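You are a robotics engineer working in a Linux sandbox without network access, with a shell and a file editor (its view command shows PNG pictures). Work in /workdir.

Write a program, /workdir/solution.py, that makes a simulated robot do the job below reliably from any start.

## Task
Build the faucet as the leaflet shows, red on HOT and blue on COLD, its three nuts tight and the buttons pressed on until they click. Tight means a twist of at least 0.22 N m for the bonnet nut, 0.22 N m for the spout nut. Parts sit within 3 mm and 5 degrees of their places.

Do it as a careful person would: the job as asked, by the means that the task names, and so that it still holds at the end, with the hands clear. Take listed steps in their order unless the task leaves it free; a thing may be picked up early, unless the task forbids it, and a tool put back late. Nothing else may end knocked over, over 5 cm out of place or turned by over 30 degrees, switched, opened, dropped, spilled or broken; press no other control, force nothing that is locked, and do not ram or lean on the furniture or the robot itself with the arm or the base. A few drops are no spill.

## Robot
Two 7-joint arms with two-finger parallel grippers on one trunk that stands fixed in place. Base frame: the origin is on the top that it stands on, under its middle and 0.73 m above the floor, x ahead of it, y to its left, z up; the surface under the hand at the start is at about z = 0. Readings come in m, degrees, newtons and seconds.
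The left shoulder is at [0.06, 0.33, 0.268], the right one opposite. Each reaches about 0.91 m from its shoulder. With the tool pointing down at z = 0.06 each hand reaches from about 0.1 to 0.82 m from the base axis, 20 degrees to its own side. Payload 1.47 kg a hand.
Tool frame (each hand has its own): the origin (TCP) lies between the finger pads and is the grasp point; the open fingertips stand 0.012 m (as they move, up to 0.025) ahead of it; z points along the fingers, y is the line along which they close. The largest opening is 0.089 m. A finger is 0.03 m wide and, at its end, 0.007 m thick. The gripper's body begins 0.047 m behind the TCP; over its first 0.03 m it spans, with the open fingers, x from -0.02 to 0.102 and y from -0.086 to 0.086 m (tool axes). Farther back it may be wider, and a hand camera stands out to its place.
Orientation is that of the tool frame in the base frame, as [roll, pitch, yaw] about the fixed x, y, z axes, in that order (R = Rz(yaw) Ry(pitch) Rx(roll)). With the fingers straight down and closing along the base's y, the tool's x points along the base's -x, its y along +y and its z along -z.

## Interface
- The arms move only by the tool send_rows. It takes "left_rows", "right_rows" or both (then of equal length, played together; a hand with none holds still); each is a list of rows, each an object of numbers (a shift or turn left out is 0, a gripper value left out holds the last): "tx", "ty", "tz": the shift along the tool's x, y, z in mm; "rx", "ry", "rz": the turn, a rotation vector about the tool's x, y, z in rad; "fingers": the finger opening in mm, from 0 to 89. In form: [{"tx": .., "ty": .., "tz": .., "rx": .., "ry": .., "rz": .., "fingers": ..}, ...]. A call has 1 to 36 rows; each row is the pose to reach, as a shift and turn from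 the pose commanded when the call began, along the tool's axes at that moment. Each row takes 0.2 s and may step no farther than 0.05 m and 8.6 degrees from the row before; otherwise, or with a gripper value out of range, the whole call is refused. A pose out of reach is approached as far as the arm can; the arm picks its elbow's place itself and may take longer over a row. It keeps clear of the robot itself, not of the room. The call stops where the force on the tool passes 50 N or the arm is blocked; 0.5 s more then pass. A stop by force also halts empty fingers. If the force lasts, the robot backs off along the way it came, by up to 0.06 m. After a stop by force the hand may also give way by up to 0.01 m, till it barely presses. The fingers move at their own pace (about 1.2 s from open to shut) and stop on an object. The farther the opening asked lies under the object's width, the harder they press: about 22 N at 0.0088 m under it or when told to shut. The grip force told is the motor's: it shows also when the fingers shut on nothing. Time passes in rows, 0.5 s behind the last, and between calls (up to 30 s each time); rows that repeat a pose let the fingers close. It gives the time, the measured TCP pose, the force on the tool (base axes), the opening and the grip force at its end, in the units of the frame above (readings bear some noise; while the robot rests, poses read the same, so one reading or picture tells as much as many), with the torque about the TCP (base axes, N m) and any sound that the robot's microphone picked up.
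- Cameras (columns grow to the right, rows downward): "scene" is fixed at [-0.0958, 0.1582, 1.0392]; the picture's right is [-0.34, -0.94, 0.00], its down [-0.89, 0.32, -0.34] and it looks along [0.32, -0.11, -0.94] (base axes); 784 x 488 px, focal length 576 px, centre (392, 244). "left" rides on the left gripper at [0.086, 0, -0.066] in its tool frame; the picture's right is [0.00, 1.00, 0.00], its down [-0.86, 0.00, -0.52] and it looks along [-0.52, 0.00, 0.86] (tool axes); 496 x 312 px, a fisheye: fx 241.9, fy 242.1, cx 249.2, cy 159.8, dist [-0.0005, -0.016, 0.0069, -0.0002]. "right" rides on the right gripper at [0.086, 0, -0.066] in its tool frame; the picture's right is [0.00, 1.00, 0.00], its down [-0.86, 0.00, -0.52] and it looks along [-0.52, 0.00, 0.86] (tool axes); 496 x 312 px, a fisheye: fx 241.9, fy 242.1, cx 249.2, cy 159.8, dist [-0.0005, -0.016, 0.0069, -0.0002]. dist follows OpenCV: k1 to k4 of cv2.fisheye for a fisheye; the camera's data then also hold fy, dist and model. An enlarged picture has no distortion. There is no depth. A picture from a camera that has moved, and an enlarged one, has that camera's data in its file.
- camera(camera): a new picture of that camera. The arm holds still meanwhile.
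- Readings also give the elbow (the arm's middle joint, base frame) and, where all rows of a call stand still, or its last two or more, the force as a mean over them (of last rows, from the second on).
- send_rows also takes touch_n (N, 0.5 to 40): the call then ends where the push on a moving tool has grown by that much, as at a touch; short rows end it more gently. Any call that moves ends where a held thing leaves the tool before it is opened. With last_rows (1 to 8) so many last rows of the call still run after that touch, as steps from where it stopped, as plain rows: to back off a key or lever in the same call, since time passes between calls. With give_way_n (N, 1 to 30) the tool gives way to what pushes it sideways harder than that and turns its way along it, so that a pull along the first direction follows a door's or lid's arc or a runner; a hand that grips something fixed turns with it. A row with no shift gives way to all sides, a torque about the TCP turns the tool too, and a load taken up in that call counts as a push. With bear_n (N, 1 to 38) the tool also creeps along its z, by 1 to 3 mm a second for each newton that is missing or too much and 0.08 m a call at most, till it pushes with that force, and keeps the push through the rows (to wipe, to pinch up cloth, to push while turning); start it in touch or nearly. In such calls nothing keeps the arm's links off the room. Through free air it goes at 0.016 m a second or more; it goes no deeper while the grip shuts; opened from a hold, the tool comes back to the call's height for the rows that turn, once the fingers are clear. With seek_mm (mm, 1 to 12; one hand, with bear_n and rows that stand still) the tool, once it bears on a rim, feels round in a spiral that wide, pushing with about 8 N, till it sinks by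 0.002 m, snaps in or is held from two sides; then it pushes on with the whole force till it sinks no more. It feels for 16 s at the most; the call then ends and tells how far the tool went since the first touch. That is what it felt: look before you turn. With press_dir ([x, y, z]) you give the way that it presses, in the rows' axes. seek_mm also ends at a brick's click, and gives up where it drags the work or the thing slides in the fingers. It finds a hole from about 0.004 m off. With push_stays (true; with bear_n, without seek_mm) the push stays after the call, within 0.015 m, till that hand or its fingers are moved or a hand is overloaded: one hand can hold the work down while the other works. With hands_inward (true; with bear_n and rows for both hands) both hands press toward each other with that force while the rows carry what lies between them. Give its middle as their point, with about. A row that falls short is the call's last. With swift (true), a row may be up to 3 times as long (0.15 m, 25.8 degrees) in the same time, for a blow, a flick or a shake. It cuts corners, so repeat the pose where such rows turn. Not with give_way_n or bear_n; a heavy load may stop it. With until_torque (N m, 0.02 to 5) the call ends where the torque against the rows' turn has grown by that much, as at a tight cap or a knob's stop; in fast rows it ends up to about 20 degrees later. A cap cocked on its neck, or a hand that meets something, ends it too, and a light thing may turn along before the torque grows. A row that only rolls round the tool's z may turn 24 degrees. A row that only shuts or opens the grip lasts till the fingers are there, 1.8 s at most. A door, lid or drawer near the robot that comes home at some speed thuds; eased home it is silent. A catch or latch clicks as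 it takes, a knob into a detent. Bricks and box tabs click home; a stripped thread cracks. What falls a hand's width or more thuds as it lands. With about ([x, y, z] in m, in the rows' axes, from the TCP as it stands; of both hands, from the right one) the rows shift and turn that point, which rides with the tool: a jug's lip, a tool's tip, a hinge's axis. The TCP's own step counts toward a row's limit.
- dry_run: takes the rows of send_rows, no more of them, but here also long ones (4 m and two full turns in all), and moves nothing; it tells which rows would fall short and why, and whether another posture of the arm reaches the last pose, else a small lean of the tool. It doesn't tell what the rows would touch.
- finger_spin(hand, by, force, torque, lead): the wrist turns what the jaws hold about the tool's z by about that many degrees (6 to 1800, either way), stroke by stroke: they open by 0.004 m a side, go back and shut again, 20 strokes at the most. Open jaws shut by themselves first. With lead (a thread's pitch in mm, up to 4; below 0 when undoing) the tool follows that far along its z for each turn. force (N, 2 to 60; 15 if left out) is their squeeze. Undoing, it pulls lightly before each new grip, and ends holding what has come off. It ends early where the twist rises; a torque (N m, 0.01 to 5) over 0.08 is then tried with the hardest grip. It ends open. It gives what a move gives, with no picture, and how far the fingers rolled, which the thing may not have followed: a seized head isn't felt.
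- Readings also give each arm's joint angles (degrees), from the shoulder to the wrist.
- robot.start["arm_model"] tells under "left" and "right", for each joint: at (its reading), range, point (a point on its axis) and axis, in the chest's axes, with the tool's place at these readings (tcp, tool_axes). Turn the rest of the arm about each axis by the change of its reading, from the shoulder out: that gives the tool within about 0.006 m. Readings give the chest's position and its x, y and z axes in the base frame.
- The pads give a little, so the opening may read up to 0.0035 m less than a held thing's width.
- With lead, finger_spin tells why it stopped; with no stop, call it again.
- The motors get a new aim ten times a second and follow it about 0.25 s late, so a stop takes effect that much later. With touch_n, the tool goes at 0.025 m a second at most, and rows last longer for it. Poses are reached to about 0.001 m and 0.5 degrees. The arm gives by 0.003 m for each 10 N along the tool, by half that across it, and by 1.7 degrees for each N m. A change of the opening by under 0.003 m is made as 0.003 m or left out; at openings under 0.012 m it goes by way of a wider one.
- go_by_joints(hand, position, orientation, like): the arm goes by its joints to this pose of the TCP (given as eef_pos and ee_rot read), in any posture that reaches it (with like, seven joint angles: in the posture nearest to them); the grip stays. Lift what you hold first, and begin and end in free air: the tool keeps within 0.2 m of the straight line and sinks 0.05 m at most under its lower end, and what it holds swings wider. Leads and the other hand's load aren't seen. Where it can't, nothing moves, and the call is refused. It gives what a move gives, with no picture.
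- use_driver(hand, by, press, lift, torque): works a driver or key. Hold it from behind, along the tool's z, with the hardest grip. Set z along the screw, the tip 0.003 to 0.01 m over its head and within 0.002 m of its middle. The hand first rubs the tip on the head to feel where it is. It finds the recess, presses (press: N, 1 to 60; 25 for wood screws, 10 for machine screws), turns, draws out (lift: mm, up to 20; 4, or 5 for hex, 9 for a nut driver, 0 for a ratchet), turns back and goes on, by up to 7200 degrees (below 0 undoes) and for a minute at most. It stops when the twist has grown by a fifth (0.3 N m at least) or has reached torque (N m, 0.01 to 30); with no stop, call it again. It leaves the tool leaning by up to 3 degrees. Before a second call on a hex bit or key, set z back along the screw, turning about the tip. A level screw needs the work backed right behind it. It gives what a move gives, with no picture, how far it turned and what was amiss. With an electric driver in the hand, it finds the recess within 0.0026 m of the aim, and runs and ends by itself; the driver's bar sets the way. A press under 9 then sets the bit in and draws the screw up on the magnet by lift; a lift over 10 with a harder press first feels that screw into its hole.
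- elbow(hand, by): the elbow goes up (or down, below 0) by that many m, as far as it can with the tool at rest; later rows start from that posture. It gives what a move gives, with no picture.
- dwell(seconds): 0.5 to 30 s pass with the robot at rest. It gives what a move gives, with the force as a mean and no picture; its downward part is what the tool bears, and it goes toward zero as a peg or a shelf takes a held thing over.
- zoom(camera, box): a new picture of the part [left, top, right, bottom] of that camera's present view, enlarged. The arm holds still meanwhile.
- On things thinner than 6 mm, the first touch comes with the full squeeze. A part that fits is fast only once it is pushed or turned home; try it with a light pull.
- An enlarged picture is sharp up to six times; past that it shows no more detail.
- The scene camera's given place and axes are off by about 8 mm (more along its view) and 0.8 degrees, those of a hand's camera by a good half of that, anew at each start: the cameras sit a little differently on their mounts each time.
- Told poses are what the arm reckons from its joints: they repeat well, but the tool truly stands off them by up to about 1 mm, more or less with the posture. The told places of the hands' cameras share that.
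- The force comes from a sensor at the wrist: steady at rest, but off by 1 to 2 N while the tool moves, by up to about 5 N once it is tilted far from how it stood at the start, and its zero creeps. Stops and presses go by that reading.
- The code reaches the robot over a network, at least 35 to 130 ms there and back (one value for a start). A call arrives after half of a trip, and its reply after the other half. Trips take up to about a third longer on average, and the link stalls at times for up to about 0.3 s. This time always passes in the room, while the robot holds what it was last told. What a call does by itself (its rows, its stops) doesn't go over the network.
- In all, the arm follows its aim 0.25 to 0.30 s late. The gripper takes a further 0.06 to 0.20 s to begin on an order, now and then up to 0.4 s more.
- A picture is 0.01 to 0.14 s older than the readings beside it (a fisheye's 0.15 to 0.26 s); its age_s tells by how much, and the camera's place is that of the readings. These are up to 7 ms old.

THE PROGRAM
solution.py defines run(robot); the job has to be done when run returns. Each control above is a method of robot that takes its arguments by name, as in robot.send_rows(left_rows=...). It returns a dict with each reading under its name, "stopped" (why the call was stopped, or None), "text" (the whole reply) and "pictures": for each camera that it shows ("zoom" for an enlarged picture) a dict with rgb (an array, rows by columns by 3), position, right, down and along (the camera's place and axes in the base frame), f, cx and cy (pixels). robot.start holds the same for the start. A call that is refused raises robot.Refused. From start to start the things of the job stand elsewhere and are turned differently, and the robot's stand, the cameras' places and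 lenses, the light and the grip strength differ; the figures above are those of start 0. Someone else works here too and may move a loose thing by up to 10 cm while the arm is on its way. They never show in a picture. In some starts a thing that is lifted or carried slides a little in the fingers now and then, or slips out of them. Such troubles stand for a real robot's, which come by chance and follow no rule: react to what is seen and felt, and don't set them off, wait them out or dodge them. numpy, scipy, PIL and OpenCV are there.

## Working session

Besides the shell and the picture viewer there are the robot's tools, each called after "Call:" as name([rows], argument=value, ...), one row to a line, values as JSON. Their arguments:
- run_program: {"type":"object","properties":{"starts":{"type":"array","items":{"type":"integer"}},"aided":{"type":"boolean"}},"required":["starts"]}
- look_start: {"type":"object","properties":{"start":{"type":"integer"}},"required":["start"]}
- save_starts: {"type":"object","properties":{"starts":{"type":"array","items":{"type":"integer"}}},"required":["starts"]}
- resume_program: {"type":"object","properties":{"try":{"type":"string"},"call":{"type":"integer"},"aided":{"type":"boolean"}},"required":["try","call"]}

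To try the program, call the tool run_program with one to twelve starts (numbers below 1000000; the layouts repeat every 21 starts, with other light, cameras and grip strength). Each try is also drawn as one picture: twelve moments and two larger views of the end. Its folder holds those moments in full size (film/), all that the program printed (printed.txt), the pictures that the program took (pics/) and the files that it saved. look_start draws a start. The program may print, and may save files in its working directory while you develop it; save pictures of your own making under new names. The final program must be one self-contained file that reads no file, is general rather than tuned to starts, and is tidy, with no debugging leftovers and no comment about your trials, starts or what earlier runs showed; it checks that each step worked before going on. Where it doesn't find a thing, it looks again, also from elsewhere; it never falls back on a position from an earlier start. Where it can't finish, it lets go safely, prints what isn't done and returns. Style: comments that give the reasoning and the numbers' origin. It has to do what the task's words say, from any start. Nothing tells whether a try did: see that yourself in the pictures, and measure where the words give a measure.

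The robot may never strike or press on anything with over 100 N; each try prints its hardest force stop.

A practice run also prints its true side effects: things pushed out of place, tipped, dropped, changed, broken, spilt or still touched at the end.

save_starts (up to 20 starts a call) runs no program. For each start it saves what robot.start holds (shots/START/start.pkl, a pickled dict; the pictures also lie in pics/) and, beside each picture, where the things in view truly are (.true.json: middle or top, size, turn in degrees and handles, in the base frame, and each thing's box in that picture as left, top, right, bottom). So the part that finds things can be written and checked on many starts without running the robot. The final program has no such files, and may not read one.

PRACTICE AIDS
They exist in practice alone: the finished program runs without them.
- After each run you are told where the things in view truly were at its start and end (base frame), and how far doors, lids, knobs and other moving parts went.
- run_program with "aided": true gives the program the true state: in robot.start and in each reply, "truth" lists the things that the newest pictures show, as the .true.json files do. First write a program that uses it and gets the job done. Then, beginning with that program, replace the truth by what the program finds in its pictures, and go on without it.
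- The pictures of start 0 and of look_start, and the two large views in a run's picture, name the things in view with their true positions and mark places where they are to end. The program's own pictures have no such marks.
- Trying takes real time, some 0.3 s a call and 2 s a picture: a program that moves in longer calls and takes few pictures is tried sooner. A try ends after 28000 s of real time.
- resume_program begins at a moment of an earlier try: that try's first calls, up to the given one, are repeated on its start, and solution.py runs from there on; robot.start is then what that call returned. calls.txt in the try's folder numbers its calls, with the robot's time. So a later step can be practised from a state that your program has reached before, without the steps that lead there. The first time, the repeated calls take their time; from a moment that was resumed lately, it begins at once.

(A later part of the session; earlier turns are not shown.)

```bash
cd /workdir; ls; ls runs | tail -20; wc -l src/*.py; cat tools/build.sh
```

```text
log.txt
old
pics
runs
shots
solution.py
src
start0
tools
v
036_start1
036_start2
036_start3
036_start4
037_start24
038_start0
039_start49
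039_start52
040_start47
040_start50
040_start54
040_start57
041_start106
041_start107
041_start108
041_start109
041_start110
041_start111
041_start112
041_start113
    70 src/00_head.py
   391 src/10_vision.py
   191 src/20_kit.py
   121 src/30_room.py
   126 src/35_holds.py
   257 src/40_arm.py
   283 src/45_bench.py
    69 src/50_move.py
   210 src/55_look.py
   288 src/60_handle.py
   227 src/70_job.py
    11 src/90_run.py
    86 src/dev.py
    30 src/dev_drop.py
     3 src/dev_run.py
    23 src/dev_survey.py
    22 src/dev_x.py
  2408 total
#!/bin/bash
# build.sh [dev run file]  (no argument: final program)
cd /workdir
if [ -n "$1" ]; then cat src/[0-9]*.py src/dev.py src/$1.py > solution.py; else cat src/[0-9]*.py | python3 tools/strip_log.py > solution.py; fi
python3 -c "import ast;ast.parse(open('solution.py').read())"
```

```bash
cd /workdir; cat src/00_head.py src/10_vision.py src/20_kit.py
```

```text
"""Builds the two-handle faucet in the order of its leaflet.

Lengths are in mm and angles in degrees, unless a name or comment says otherwise.
"""
from collections import namedtuple
from copy import copy
from functools import lru_cache
from itertools import compress, islice, product

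import cv2
import numpy as np
from scipy import ndimage
from scipy.linalg import block_diag
from scipy.optimize import least_squares
from scipy.spatial.transform import Rotation

UP = np.array([0.0, 0.0, 1.0])


class Trouble(Exception):
    """A step did not work out; the text says what was seen or felt."""


def unit(v):
    return v / np.linalg.norm(v, axis=-1, keepdims=True)


def wrap(angle, period=360.0):
    return (angle + period / 2) % period - period / 2


def heading(angle):
    a = np.radians(angle)
    return np.stack([np.cos(a), np.sin(a), 0 * a], -1)


def bearing(v):
    return np.degrees(np.arctan2(v[..., 1], v[..., 0]))


def flat(v):
    """Horizontal length of a vector."""
    return np.hypot(v[..., 0], v[..., 1])


def at_height(point, z):
    return np.array([point[0], point[1], z], float)


def turn(rotvec):
    return cv2.Rodrigues(np.array(rotvec, float))[0]


def yawed(angle):
    return turn(np.radians(angle) * UP)


def angle_between(a, b):
    return np.degrees(np.arccos(np.clip(a @ b, -1, 1)))


def sight_lines(points, eye, steps):
    """For each point, the points that many mm nearer to the eye."""
    return points[:, None] + steps[:, None] * unit(eye - points)[:, None]


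def frame_around(axis):
    """Columns: two directions across the axis, then the axis."""
    first = unit(np.cross([0.0, 1.0, 0.0] if abs(axis[1]) < 0.9 else [1.0, 0.0, 0.0], axis))
    return np.column_stack([first, np.cross(axis, first), axis])


# ---------------------------------------------------------------- pictures and outline fits

WOOD = np.array([160.0, 125.0, 83.0])  # the table's usual colour, by which each camera is balanced


class View:
    """An enlarged (distortion-free) picture, corrected for its camera's mount and colour cast."""

    def __init__(self, picture, mount, gains):
        u, _, vt = np.linalg.svd([picture["right"], picture["down"], picture["along"]])
        self.told = u @ vt, 1000 * np.array(picture["position"])
        self.rgb = picture["rgb"]
        self.f = picture["f"]
        self.centre = np.array([picture["cx"], picture["cy"]]) - 0.5  # as an array index
        self.fields = {}
        self.correct(mount, gains)

    def correct(self, mount, gains):
        self.axes, self.eye = mounted(self.told, mount)
        self.gains = gains

    def project(self, points):
        q = (points - self.eye) @ self.axes.T
        return q[..., :2] / np.maximum(q[..., 2:], 1.0) * self.f + self.centre

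    def ray(self, pixel):
        return unit(np.append((pixel - self.centre) / self.f, 1.0) @ self.axes)

    def px_per_mm(self, point):
        return self.f / max((point - self.eye) @ self.axes[2], 1.0)

    def inside(self, pixels, border=2):
        size = np.array(self.rgb.shape[1::-1])
        return np.all((pixels >= border) & (pixels < size - 1 - border), axis=-1)

    def trace(self, points, tangents):
        """Pixels of outline points, and the outline's normal at each."""
        pixels = self.project(points)
        along = unit(self.project(points + 0.1 * tangents) - pixels + 1e-12)
        return pixels, np.stack([along[..., 1], -along[..., 0]], -1)

    def colours(self, points):
        pixels = self.project(points)
        return sample(self.rgb, pixels)[self.inside(pixels)] if len(points) else np.zeros((0, 3))

    def share(self, colour, points):
        """The share of the points that show this colour. The limits lie about halfway from the
        wood's colour to each paint's."""
        raw = self.colours(points)
        r, g, b = (raw * self.gains).T
        glare = raw[:, 0] > 240  # red saturates first, so that brass turns pale yellow
        grey = (g > 0.72 * r) & (g < 1.15 * r) & (b > np.where(r < 85, 0.6, 0.67) * r) & (b < 1.15 * g)
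        match = {"red": (g < 0.6 * r) & (b > 0.45 * g) & (b < 1.3 * g), "blue": (b > r) & (g > 0.75 * r) & (b > g),
                 "black": grey & (r < 85), "white": grey & (r > 100), "chrome": grey,
                 "brass": (b < np.where(glare, 0.85, 0.57) * g) & (g > 0.66 * r) & (g < 1.15 * r)}[colour]
        return match.sum() / max(len(points), 1)

    def fine_edges(self):
        if "fine" not in self.fields:
            gx, gy = gradients(self.rgb, 1.1)
            self.fields["fine"] = gx, gy, edge_field(gx, gy, 0.015)
        return self.fields["fine"]

    def coarse_edges(self, point, cell):
        """The edge field in cells of about that many mm at the point, and its scale."""
        scale = min(1.0, 2.0 ** (round(-2 * np.log2(cell * self.px_per_mm(point))) / 2))
        if scale not in self.fields:
            small = cv2.resize(self.rgb, None, fx=scale, fy=scale, interpolation=cv2.INTER_AREA)
            self.fields[scale] = edge_field(*gradients(small, 0.8), 0.04)
        return self.fields[scale], scale

    def busy(self, point, radius, cell):
        """Whether there are clear edges near the point, which bare wood does not have."""
        field, scale = self.coarse_edges(point, cell)
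        half = int(radius * self.px_per_mm(point) * scale)
        left, top = np.maximum(self.project(point) * scale - half, 0).astype(int)
        return np.sum(flat(field[top:top + 2 * half, left:left + 2 * half]) > 0.6) > 25

    def news(self, before):
        """The pixels that show something that an earlier view from about the same place did not."""
        size = self.rgb.shape[1::-1]
        corners = np.float32([[0, 0], [1, 0], [1, 1], [0, 1]]) * size
        rays = np.array([self.ray(corner) for corner in corners])
        on_table = self.eye - rays * self.eye[2] / rays[:, 2:]
        warp = cv2.getPerspectiveTransform(np.float32(before.project(on_table)), np.float32(corners))
        old = cv2.warpPerspective(before.rgb, warp, size, borderMode=cv2.BORDER_REPLICATE)
        new, old = (cv2.GaussianBlur(np.log(np.float32(rgb) + 20), (0, 0), 1.0) for rgb in (self.rgb, old))
        # The arms' shadows differ, but they are wide and soft, and dim all colours alike.
        shade = cv2.medianBlur(np.uint8(np.clip(128 + 100 * (new - old).mean(2), 0, 255)), 81)
        new -= (shade[..., None] - 128.0) / 100
        near = np.ones((7, 7))  # the two views may be 3 px apart
        differs = np.maximum(new - cv2.dilate(old, near), cv2.erode(old, near) - new).max(2) > 0.15
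        # Where a thing was taken away, the picture differs too, but has no clear edges.
        edges = flat(edge_field(*gradients(self.rgb, 1.0), 0.08)) > 0.3
        return np.uint8(differs) & cv2.dilate(np.uint8(edges), near)


def mounted(told, mount):
    """Camera axes and place; mount is a shift and a rotation vector in the camera's axes."""
    axes, eye = told
    return turn(mount[3:]).T @ axes, eye + mount[:3] @ axes


def sample(image, pixels):
    grid = np.float32(pixels).reshape(-1, pixels.shape[-2], 2)
    values = cv2.remap(image, grid, None, cv2.INTER_LINEAR, borderMode=cv2.BORDER_REPLICATE)
    return values.reshape(pixels.shape[:-1] + image.shape[2:])


def gradients(rgb, blur):
    """Gradients of log colour, so that an edge counts alike in shade and in glare."""
    image = cv2.GaussianBlur(np.log(np.float32(rgb) + 20), (0, 0), blur)
    return cv2.Sobel(image, -1, 1, 0) / 8, cv2.Sobel(image, -1, 0, 1) / 8


def edge_field(gx, gy, floor):
    """Cosine and sine of twice the edge direction, fading out below the floor's contrast.

    Summed along an outline this gives near 1 for true edges and near 0 for clutter, whichever
    side is brighter. That matters for chrome, whose look changes with every viewpoint."""
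    xx, yy, xy = (gx * gx).sum(-1), (gy * gy).sum(-1), (gx * gy).sum(-1)
    return np.stack([xx - yy, 2 * xy], -1) / (xx + yy + floor ** 2)[..., None]


def doubled(normals):
    x, y = normals[..., 0], normals[..., 1]
    return np.stack([x * x - y * y, 2 * x * y], -1)


def votes(normals):
    """What each point of an outline counts, 1 on average. No direction counts for much over a third,
    so that a few long lines in the background do not pass for a part."""
    sectors = np.int32(bearing(normals) // 30) % 6
    weights = 1 / np.maximum(np.bincount(sectors)[sectors], len(normals) / 3)
    return weights / weights.mean()


class Shape:
    """A turned piece: its half section as (radius, height over the foot), and the corners of
    that section that show as sharp rims."""

    GRID = 10  # cells per mm of the section's raster
    SIGHT = np.r_[np.arange(0.5, 4, 0.3), np.arange(4, 70, 1.0)]  # steps along a line of sight

    def __init__(self, section, rims=()):
        section = np.array(section, float)
        self.radius, self.height = section.max(0)
        self.bottom = section[:, 1].min()
        cells = np.int32((section - [0, self.bottom]) * self.GRID)
        self.solid = np.zeros(cells.max(0)[::-1] + 1, np.uint8)
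        cv2.fillPoly(self.solid, [cells], 1)
        self.rims, self.tangents = np.zeros((2, 0, 3))
        for radius, z in section[list(rims)]:
            angles = np.linspace(0, 360, int(np.clip(5 * radius, 32, 80)), endpoint=False)
            self.rims = np.vstack([self.rims, radius * heading(angles) + z * UP])
            self.tangents = np.vstack([self.tangents, heading(angles + 90)])
        stretches = list(zip(section, np.roll(section, -1, 0)))
        # The section runs over the top outward, so a falling upright stretch is an outer wall.
        self.walls = [(a[0], b[1], a[1]) for a, b in stretches if a[0] == b[0] and a[1] - b[1] > 3.5]
        around = heading(np.arange(0, 360, 20.0))
        self.skin = np.vstack([radius * around + z * UP for a, b in stretches
                               if np.hypot(*(b - a)) > 2.5 for radius, z in [(a + b) / 2] if radius])

    def silhouettes(self, eye):
        """Points along the outer walls where the line of sight grazes them."""
        lines = [np.zeros((0, 3))]
        for radius, low, high in self.walls:
            if flat(eye) > 1.5 * radius:
                heights = np.linspace(low + 1, high - 1, int(np.clip((high - low) * 0.8, 3, 50)))
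                for side in (-1, 1):
                    angle = bearing(eye) + side * np.degrees(np.arccos(radius / flat(eye)))
                    lines.append((radius + 0.01) * heading(angle) + heights[:, None] * UP)
        return np.vstack(lines)

    def shows(self, points, eye):
        """Which points the piece itself does not hide from the eye."""
        sight = sight_lines(points, eye, self.SIGHT)
        cells = [(sight[..., 2] - self.bottom) * self.GRID, flat(sight) * self.GRID + 1.5]
        return ~ndimage.map_coordinates(self.solid, cells, order=0).any(1)


class Model:
    """A rigid thing: turned pieces, each as (shape, foot, axis), and straight edges (from, to).
    If it has an underside, those edges show from below instead."""

    def __init__(self, *pieces, edges=(), underside=()):
        def sampled(lines):
            return [(points, 0 * points + unit(b - a)) for a, b in np.array(lines, float).reshape(-1, 2, 3)
                    for points in [np.linspace(a, b, int(np.linalg.norm(b - a) / 2.5))]]

        self.pieces = [(shape, np.array(foot, float), frame_around(unit(np.array(axis, float))))
                       for shape, foot, axis in pieces]
        self.edges, self.underside = sampled(edges), sampled(underside or edges)

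    @classmethod
    def turned(cls, section, rims):
        return cls((Shape(section, rims), (0, 0, 0), UP))

    def hub(self):
        """Its first piece, which is round about its axis."""
        return Model((self.pieces[0][0], (0, 0, 0), UP))

    def limbs(self):
        """All but its first piece."""
        limbs = copy(self)
        limbs.pieces = self.pieces[1:]
        return limbs

    def in_sight(self, foot, frame, eye):
        for shape, place, axes in self.pieces:
            place, axes = foot + frame @ place, frame @ axes
            yield shape, place, axes, (eye - place) @ axes

    def outline(self, foot, frame, eye):
        """Points and tangents of the edges that show from the eye."""
        edges = self.edges if (eye - foot) @ frame[:, 2] > 0 else self.underside
        lines = [(foot + points @ frame.T, tangents @ frame.T) for points, tangents in edges]
        for shape, place, axes, own_eye in self.in_sight(foot, frame, eye):
            walls = shape.silhouettes(own_eye)
            points, tangents = np.vstack([shape.rims, walls]), np.vstack([shape.tangents, 0 * walls + UP])
            seen = shape.shows(points, own_eye)
            lines.append((place + points[seen] @ axes.T, tangents[seen] @ axes.T))
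        return [np.vstack(column) for column in zip(*lines)]

    def surface(self, foot, frame, eye):
        """Points on the faces that show from the eye."""
        return np.vstack([place + shape.skin[shape.shows(shape.skin, own_eye)] @ axes.T
                          for shape, place, axes, own_eye in self.in_sight(foot, frame, eye)])


# foot is a model's origin, and the columns of frame are its axes. A score near 1 means that the
# picture has an edge all along the outline; chance gives less than 0.3.
Fit = namedtuple("Fit", "score foot frame")
LEVEL = np.eye(3)
ON_ITS_PLANE, ANYWHERE = np.diag([20.0, 20.0, 0.3]), np.diag([20.0, 20.0, 20.0])


def by_score(fit):
    return fit.score


def best_shift(view, points, tangents, reach, cell):
    """The shift in pixels, up to reach mm, that lays an outline best on the edges, and its score."""
    middle = points.mean(0)
    field, scale = view.coarse_edges(middle, cell)
    pixels, normals = view.trace(points, tangents)
    span = int(min(reach * view.px_per_mm(middle) * scale, 300)) + 1
    near = view.inside(pixels, -span / scale)
    if not near.any():
        return np.zeros(2), 0.0
    cells = np.round((pixels[near] + 0.5) * scale - 0.5).astype(int)
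    corner, size = cells.min(0), np.ptp(cells, axis=0) + 1
    kernel = np.zeros((size[1], size[0], 2), np.float32)
    np.add.at(kernel, tuple((cells - corner).T[::-1]), (votes(normals)[:, None] * doubled(normals))[near])
    patch = cv2.warpAffine(field, np.column_stack([np.eye(2), span - corner]), (size + 2 * span).tolist())
    _, total, _, place = cv2.minMaxLoc(cv2.matchTemplate(patch, kernel, cv2.TM_CCORR))
    return (np.array(place) - span) / scale, total / len(points)


def shift_onto(view, points, tangents, reach, cell, slack=ON_ITS_PLANE, start=0.0):
    """best_shift as a move in space: of all moves that look the same, the one the slack favours."""
    middle = points.mean(0)
    shift, score = best_shift(view, points, tangents, reach, cell)
    ray, stiffness = view.ray(view.project(middle) + shift), np.linalg.inv(slack)
    along, offset = ray @ stiffness, (view.eye - middle + start) @ stiffness
    return view.eye - middle - ray * (offset @ along) / (along @ along), score
< truncated lines 339-392 >
... by chance, so they count as half the outline.
            scores.append(agreement / max(len(points), whole / 2))
        jacobian, offsets, found, spread = map(np.concatenate, zip(*terms))
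        pull = prior.T @ prior @ np.r_[expected - foot, np.zeros(len(turns))]
        step = np.zeros(len(prior))
        for _ in range(4):
            weight = found / (1 + ((offsets - jacobian @ step) / spread) ** 2)
            step = np.linalg.solve(jacobian.T * weight @ jacobian + prior.T @ prior,
                                   jacobian.T @ (weight * offsets) + pull)
        tip = turn(np.radians(step[3:] @ np.reshape(turns, (-1, 3))))
        foot, frame = middle + tip @ (foot - middle) + step[:3], tip @ frame
    return Fit(float(np.mean(scores)), foot, frame)


def try_stances(view, model, stances, spot, reach, cell):
    """A model's best match around a spot in each stance: a frame, and the foot's place over the spot."""
    return [Fit(score, spot + offset + move, frame) for frame, offset in stances
            for move, score in [shift_onto(view, *model.outline(spot + offset, frame, view.eye), reach, cell)]]


def scan(views, model, stances, spots, reach, cell=0.8):
    """The best match of any stance, for each spot and view."""
    matches = []
    frame, offset = stances[0]
    middles = spots + np.median(model.outline(offset, frame, 1000 * UP)[0][:, 2]) * UP
    for view in views:
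        near = view.inside(view.project(middles), -reach * view.px_per_mm(middles[0]) / 2)
        matches += [(max(try_stances(view, model, stances, spot, reach, cell), key=by_score), view)
                    for spot, middle in zip(spots[near], middles[near]) if view.busy(middle, reach + 10, cell)]
    return matches


def distinct(matches, apart, count):
    """The best matches that lie apart from one another."""
    kept = []
    for match in sorted(matches, key=lambda match: -match[0].score):
        if len(kept) < count and all(flat(match[0].foot - other[0].foot) > apart for other in kept):
            kept.append(match)
    return kept


def support(views, model, fit, reach, cell=0.8, hidden=None):
    """A fit's score over all the views, each of which may show but a part of the thing."""
    shares, total = 0.0, 0.0
    for view in views:
        points, tangents = model.outline(fit.foot, fit.frame, view.eye)
        inside = view.inside(view.project(points))
        seen = inside & ~hidden(points, view.eye) if hidden else inside
        if seen.sum() > 25:
            shares += inside.mean()
            total += seen.mean() * best_shift(view, points[seen], tangents[seen], reach, cell)[1]
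    return total / max(shares, 1.0)


def climb(rate, fit, pivot, axes, step):
    """Turns a fit about a point and about axes of its own for as long as that rates better."""
    fit = fit._replace(score=rate(fit))
    point = fit.foot + fit.frame @ pivot
    while step > 2:
        frames = [fit.frame @ turn(np.radians(angle) * axis) for axis in axes for angle in (-step, step)]
        best = max((Fit(rate(Fit(0, foot, frame)), foot, frame) for frame in frames for foot in [point - frame @ pivot]),
                   key=by_score)
        fit, step = (best, step) if best.score > fit.score + 0.003 else (fit, step / 2)
    return fit


def grid(xs, ys, spacing):
    """Spots on the table that cover those ranges."""
    x, y = np.meshgrid(*[np.arange(low, high + spacing / 2, spacing) for low, high in (xs, ys)])
    return np.column_stack([x.ravel(), y.ravel(), 0 * x.ravel()])


# ---------------------------------------------------------------- the kit

# All sections were measured by fitting circles to enlarged pictures from several sides. The posts'
# heights count from their tops.
SIDE_POST = Shape([(10.25, -20), (10.25, -1.45), (11.55, 0), (13.75, 0), (15, -1.4), (15, -20)], (1, 2, 3, 4))
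CENTRE_POST = Shape([(6.72, -20), (6.72, -1.65), (8.2, 0), (12.5, 0), (14.05, -1.8), (14.05, -20)], (1, 2, 3, 4))
POST_SPACING = 102.0
POST_TOP = {1: 109.2, 0: 125.0, -1: 109.2}  # left, centre and right
POST = {side: Model((SIDE_POST if side else CENTRE_POST, (0, 0, 0), UP)) for side in POST_TOP}
BODY = Model(*[(SIDE_POST if side else CENTRE_POST, (0, side * POST_SPACING, top - POST_TOP[0]), UP)
               for side, top in POST_TOP.items()])


def rectangle(x, y, z, corner=0):
    """Its four sides, each stopping short of a rounded corner."""
    return [((corner - x, side * y, z), (x - corner, side * y, z)) for side in (-1, 1)] \
        + [((side * x, corner - y, z), (side * x, y - corner, z)) for side in (-1, 1)]


PLATE_HOLE, PLATE_END_HOLE = (Shape([(r + 1.2, 10.2), (r, 11.4), (r, 13.2), (r + 0.8, 14), (26, 14), (25, 10.2)], range(4))
                              for r in (14.6, 15.5))
PLATE = Model((PLATE_HOLE, (0, 0, 0), UP), *[(PLATE_END_HOLE, (x, 0, 0), UP) for x in (-POST_SPACING, POST_SPACING)],
              edges=rectangle(129, 27, 13, 13), underside=rectangle(128.5, 26.5, 0.5, 13) + rectangle(121, 18.8, 0))

SPOUT_HUB = Shape([(15.9, 0), (14.5, 1.4), (14.5, 30.2), (15.2, 31), (18.6, 31), (19.4, 29.8), (19.4, 0)], range(7))
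SPOUT_ROOT, SPOUT_RISE = 6.3, 0.437  # its tube points at a spot that far up the hub's axis, and has this slope
SPOUT_TUBE = unit(np.array([1.0, 0.0, SPOUT_RISE]))
NOZZLE = Shape([(0, 14), (11.5, 14), (11.5, 0), (0, 0)], (1, 2))
# The tube is 9 in radius, but mirrors the table from 6.5 outward, where its clearest edges are.
SPOUT = Model((SPOUT_HUB, (0, 0, 0), UP), (NOZZLE, (174.5, 0, 42), UP),
              *[(Shape([(0, 160), (r, 160), (r, 28), (0, 28)]), (0, 0, SPOUT_ROOT), SPOUT_TUBE) for r in (6.5, 9)])

HANDLE_HUB = Shape([(6.2, 0), (4.6, 1.5), (4.6, 15.4), (4.9, 16), (9.3, 16), (10.5, 14.4), (10.5, 1), (9.8, 0)],
                   (0, 1, 3, 4, 5, 7))
HANDLE_ARM = Shape([(0, 28), (3.3, 28), (4.8, 26.5), (4.8, 22.5), (3.6, 20), (3.6, 12), (0, 12)], (1,))
HANDLE = Model((HANDLE_HUB, (0, 0, 0), UP), *[(HANDLE_ARM, (0, 0, 9), heading(a)) for a in (0.0, 90.0, 180.0, 270.0)])

DIVERTER = Model.turned([(0, 34), (5.2, 34), (6.2, 32.9), (6.2, 27.3), (6.2, 26.1), (6.2, 7.2), (6.2, 6), (6.2, 1.6),
                         (4.6, 0), (0, 0)], range(1, 9))
SEAL = Model.turned([(4.9, 0), (4.4, 0.7), (4.4, 13.3), (4.9, 14), (8.4, 14), (9.5, 12.6), (9.5, 1.4), (8.4, 0)],
                    (0, 3, 4, 5, 6, 7))
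RING = Model.turned([(15.3, 0), (14.3, 1), (14.3, 7), (15.3, 8), (19.35, 8), (20, 7.3), (20, 0.7), (19.35, 0)], range(8))
CARTRIDGE = Model.turned([(0, 64), (3.2, 64), (4.3, 62.5), (4.3, 31), (6.6, 31), (7.5, 30), (7.5, 25.5), (12.3, 25.5),
                          (13, 24.7), (13, 22), (9.7, 22), (9.7, 1.6), (8.1, 0), (0, 0)], (1, 4, 5, 7, 8, 9, 11, 12))
BONNET_NUT = Model.turned([(16.5, 0), (15.2, 1.3), (15.2, 13), (8.1, 13), (8.1, 17), (18.4, 17), (19, 16), (19, 0)],
                          (0, 1, 3, 4, 6, 7))
SHROUD = Model.turned([(21.8, 0), (20.3, 1.5), (20.3, 46), (5.2, 46), (5.2, 50), (14, 48.6), (22.3, 45.8), (24, 43),
                       (24, 0)], (0, 1, 4, 6, 8))
SPOUT_NUT = Model.turned([(15.7, 0), (14.3, 1.4), (14.3, 16), (0, 16), (0, 22), (10, 21.5), (16.9, 20.3), (18.3, 18.4),
                          (18.3, 0)], (0, 1, 6, 7, 8))
BUTTON = Model.turned([(5.8, 0), (4.6, 1.2), (4.6, 8), (0, 8), (0, 12), (7, 12), (8.5, 9.8), (8.5, 0)], (0, 1, 5, 6, 7))

# The leaflet stands behind the faucet and leans back by 28 degrees.
LEAFLET_WIDTH, LEAFLET_TOP = 430.0, 270.0
LEAFLET_RISE = np.array([np.tan(np.radians(28)), 0.0, 1.0])  # per mm of height


def leaflet_model(ends, sides, height):
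    """The leaflet's foot line between two values of y, and its rising edges at those of sides."""
    return Model(edges=[[(0, y, 0) for y in ends]] + [[(0, y, 0), (0, y, 0) + height * LEAFLET_RISE] for y in sides])


# hull: upright cylinders (x, z, radius, height) that contain the part
# period: the turn after which it looks the same, or 0 if it is round
# tips: how far over its foot the fingertips stay, clear of what it goes into
# share: how much of its length a hand covers that passes it on to the other hand
# widths: between the jaws, at its top and at its foot
# entry, stop, seat: the foot's height where it meets what it goes on, where the hand can lower it
#     no further, and where it ends up; all found by touch
Kind = namedtuple("Kind", "model colour hull period tips share widths entry stop seat")
KINDS = {
    "plate": Kind(PLATE, "chrome", [(x, 0, 28, 14) for x in np.linspace(-104, 104, 9)], 180,
                  5, 6, (54, 54), 125, 63, 63),
    "diverter": Kind(DIVERTER, "white", [(0, 0, 6.5, 34)], 0, 22, 14, (12.4, 12.4), 125, 103, 99),
    "seal": Kind(SEAL, "black", [(0, 0, 9.5, 14)], 0, 7, 6, (19, 19), 109.2, 102.2, 73),
    "ring": Kind(RING, "white", [(0, 0, 20, 8)], 0, 1.5, 6.5, (40, 40), 133, 77, 77),
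    "cartridge": Kind(CARTRIDGE, None, [(0, 0, 9.7, 22), (0, 22, 13, 4), (0, 26, 4, 38)], 0,
                      38, 19, (8.5, 19.4), 109.2, 87, 87),
    "bonnet nut": Kind(BONNET_NUT, "brass", [(0, 0, 19.5, 17)], 0, 3, 13, (38.5, 38.5), 151, 108, 101.3),
    "spout": Kind(SPOUT, "chrome", [(0, 0, 19.5, 31), (174.5, 42, 12, 41)]
                  + [(x, SPOUT_RISE * x - 4, 10, 21) for x in range(28, 160, 12)], 360, 29, 0, (18, 18), 133, 85, 85),
    "shroud": Kind(SHROUD, "chrome", [(0, 0, 24, 50)], 0, 20, 26, (48, 48), 151, 77, 77),
    "spout nut": Kind(SPOUT_NUT, "chrome", [(0, 0, 19, 22)], 0, 8, 14, (37.5, 37.5), 133, 124, 117),
    "handle": Kind(HANDLE, "chrome", [(0, 0, 28, 16)], 90, 2.5, 13, (42, 42), 151, 127, 127),
    "button": Kind(BUTTON, None, [(0, 0, 8.5, 12)], 0, 3, 5, (17, 17), 151, 143.5, 143.5),
}
TOP, FOOT = 0, 1  # the ends of a part
# How a part may be tipped about its x and y: on the bare table, and when it leans on something. The
# spout sinks onto its nozzle or lies on its side, and a cartridge lies on its foot and its flange.
RESTING = {"plate": [(0, 0), (180, 0)], "handle": [(0, 0), (180, 0)], "spout": [(0, 14), (96, 4), (-96, 4)],
           "cartridge": [(0, 0), (81, 0)], None: [(0, 0), (90, 0), (180, 0)]}
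PROPPED = {"plate": [], "handle": [(20, 0), (14, 14), (160, 0), (113, 113)],
           "spout": [(0, 0), (0, 7), (45, 15), (-45, 15), (150, -20), (-150, -20)],
           "cartridge": [(tilt, 0) for tilt in (15, 32, 48, 65, 95, 110, 125)],
           None: [(tilt, 0) for tilt in range(15, 180, 15) if tilt != 90]}


class Part:
    def __init__(self, kind_name, post="centre"):
        self.kind_name, self.kind, self.post = kind_name, KINDS[kind_name], post
        self.name = kind_name if post == "centre" else post + " " + kind_name
        self.colour = self.kind.colour or {"hot": "red", "cold": "blue"}[post]
        self.reversible = kind_name in ("seal", "ring")  # their two ends are alike
        self.radius = max(radius for _, _, radius, _ in self.kind.hull)
        self.height = max(z + height for x, z, _, height in self.kind.hull if abs(x) < 1)
        around = heading(np.arange(0, 360, 30.0))
        self.hull = np.vstack([[x, 0, z + rise] + radius * around  # points in its own axes
                               for x, z, radius, height in self.kind.hull for rise in (0, height)])
        self.centre = (self.hull.min(0) + self.hull.max(0)) / 2
        self.extent = np.linalg.norm(self.hull - self.centre, axis=1).max()
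        self.cell = np.clip(self.extent / 45, 0.7, 1.5)  # of the edge field in which it is searched for
        self.foot = None  # the middle of its underside; None while it is held or missing
        self.frame = LEVEL
        self.last_place = None
        self.failed_yaws = []  # of the grasps that did not get it
        self.found_at, self.seen_from = [], []
        self.on_post = self.done = False

    def lose(self, near):
        self.foot, self.last_place, self.on_post = None, near, False

    @property
    def axis(self):
        return self.frame[:, 2]

    @property
    def middle(self):
        return self.foot + self.frame @ self.centre

    @property
    def yaw(self):
        return bearing(self.frame[:, 0])

    @property
    def top(self):
        return max(top for _, _, top, *_ in self.prisms())

    def outline(self):
        return self.foot + self.hull @ self.frame.T

    def stance(self, frame):
        """The frame, and the foot's place when the part rests like that with its middle over a spot."""
        return frame, at_height(-frame @ self.centre, -(self.hull @ frame[2]).min())

    def settled(self, frame):
        """The nearest frame in which it stays on the bare table."""
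        ups = [turn(np.radians([*tip, 0]))[2] for tip in RESTING.get(self.kind_name, RESTING[None])]
        if not self.kind.period:
            ups = [flat(up) * heading(bearing(frame[2])) + up[2] * UP for up in ups]
        up = frame @ max(ups, key=lambda up: up @ frame[2])
        return turn(np.radians(angle_between(up, UP)) * heading(bearing(up) - 90)) @ frame

    def rests(self, frame, within=6):
        return angle_between(self.settled(frame)[2], frame[2]) < within

    def stances(self, propped):
        """The ways in which it may lie after a fall, so finely that its outline is within 2.5 mm of one."""
        stances = []
        for tips in (RESTING, PROPPED)[:1 + propped]:
            for tip in tips.get(self.kind_name, tips[None]):
                tipped = turn(np.radians([*tip, 0]))
                sweep = self.extent * (1 if self.kind.period else flat(tipped[:, 2]))
                period = 360 if flat(tipped[:, 2]) > 0.1 else self.kind.period
                yaws = np.linspace(0, period, int(np.radians(period) * sweep / 5) + 1, endpoint=False)
                stances += [self.stance(yawed(yaw) @ tipped) for yaw in yaws if tip[0] <= 90 or not self.reversible]
        return stances

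    def painted(self, views, fit):
        """Discounts a fit that lacks the part's colour; chrome mostly mirrors what is around it."""
        paint = np.mean([view.share(self.colour, self.kind.model.surface(fit.foot, fit.frame, view.eye)) for view in views])
        return fit._replace(score=fit.score * min(1.0, paint / (0.12 if self.colour == "chrome" else 0.3)))

    def prisms(self):
        prisms = []
        for x, z, radius, height in self.kind.hull:
            middle = self.foot + self.frame @ [x, 0, z + height / 2]
            half = height / 2 * abs(self.axis[2]) + radius * flat(self.axis)
            prisms.append(prism(middle, middle[2] + half, radius, bearing(self.axis), height * flat(self.axis),
                                bottom=middle[2] - half))
        return prisms


def parts_in_order():
    """The leaflet's steps 2 to 8; the body of step 1 already stands on its stand."""
    def pair(kind_name):
        return [Part(kind_name, "hot"), Part(kind_name, "cold")]

    return [Part("plate"), Part("diverter"), *pair("seal"), *pair("cartridge"), Part("ring"), *pair("bonnet nut"),
            Part("spout"), *pair("shroud"), Part("spout nut"), *pair("handle"), *pair("button")]
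```

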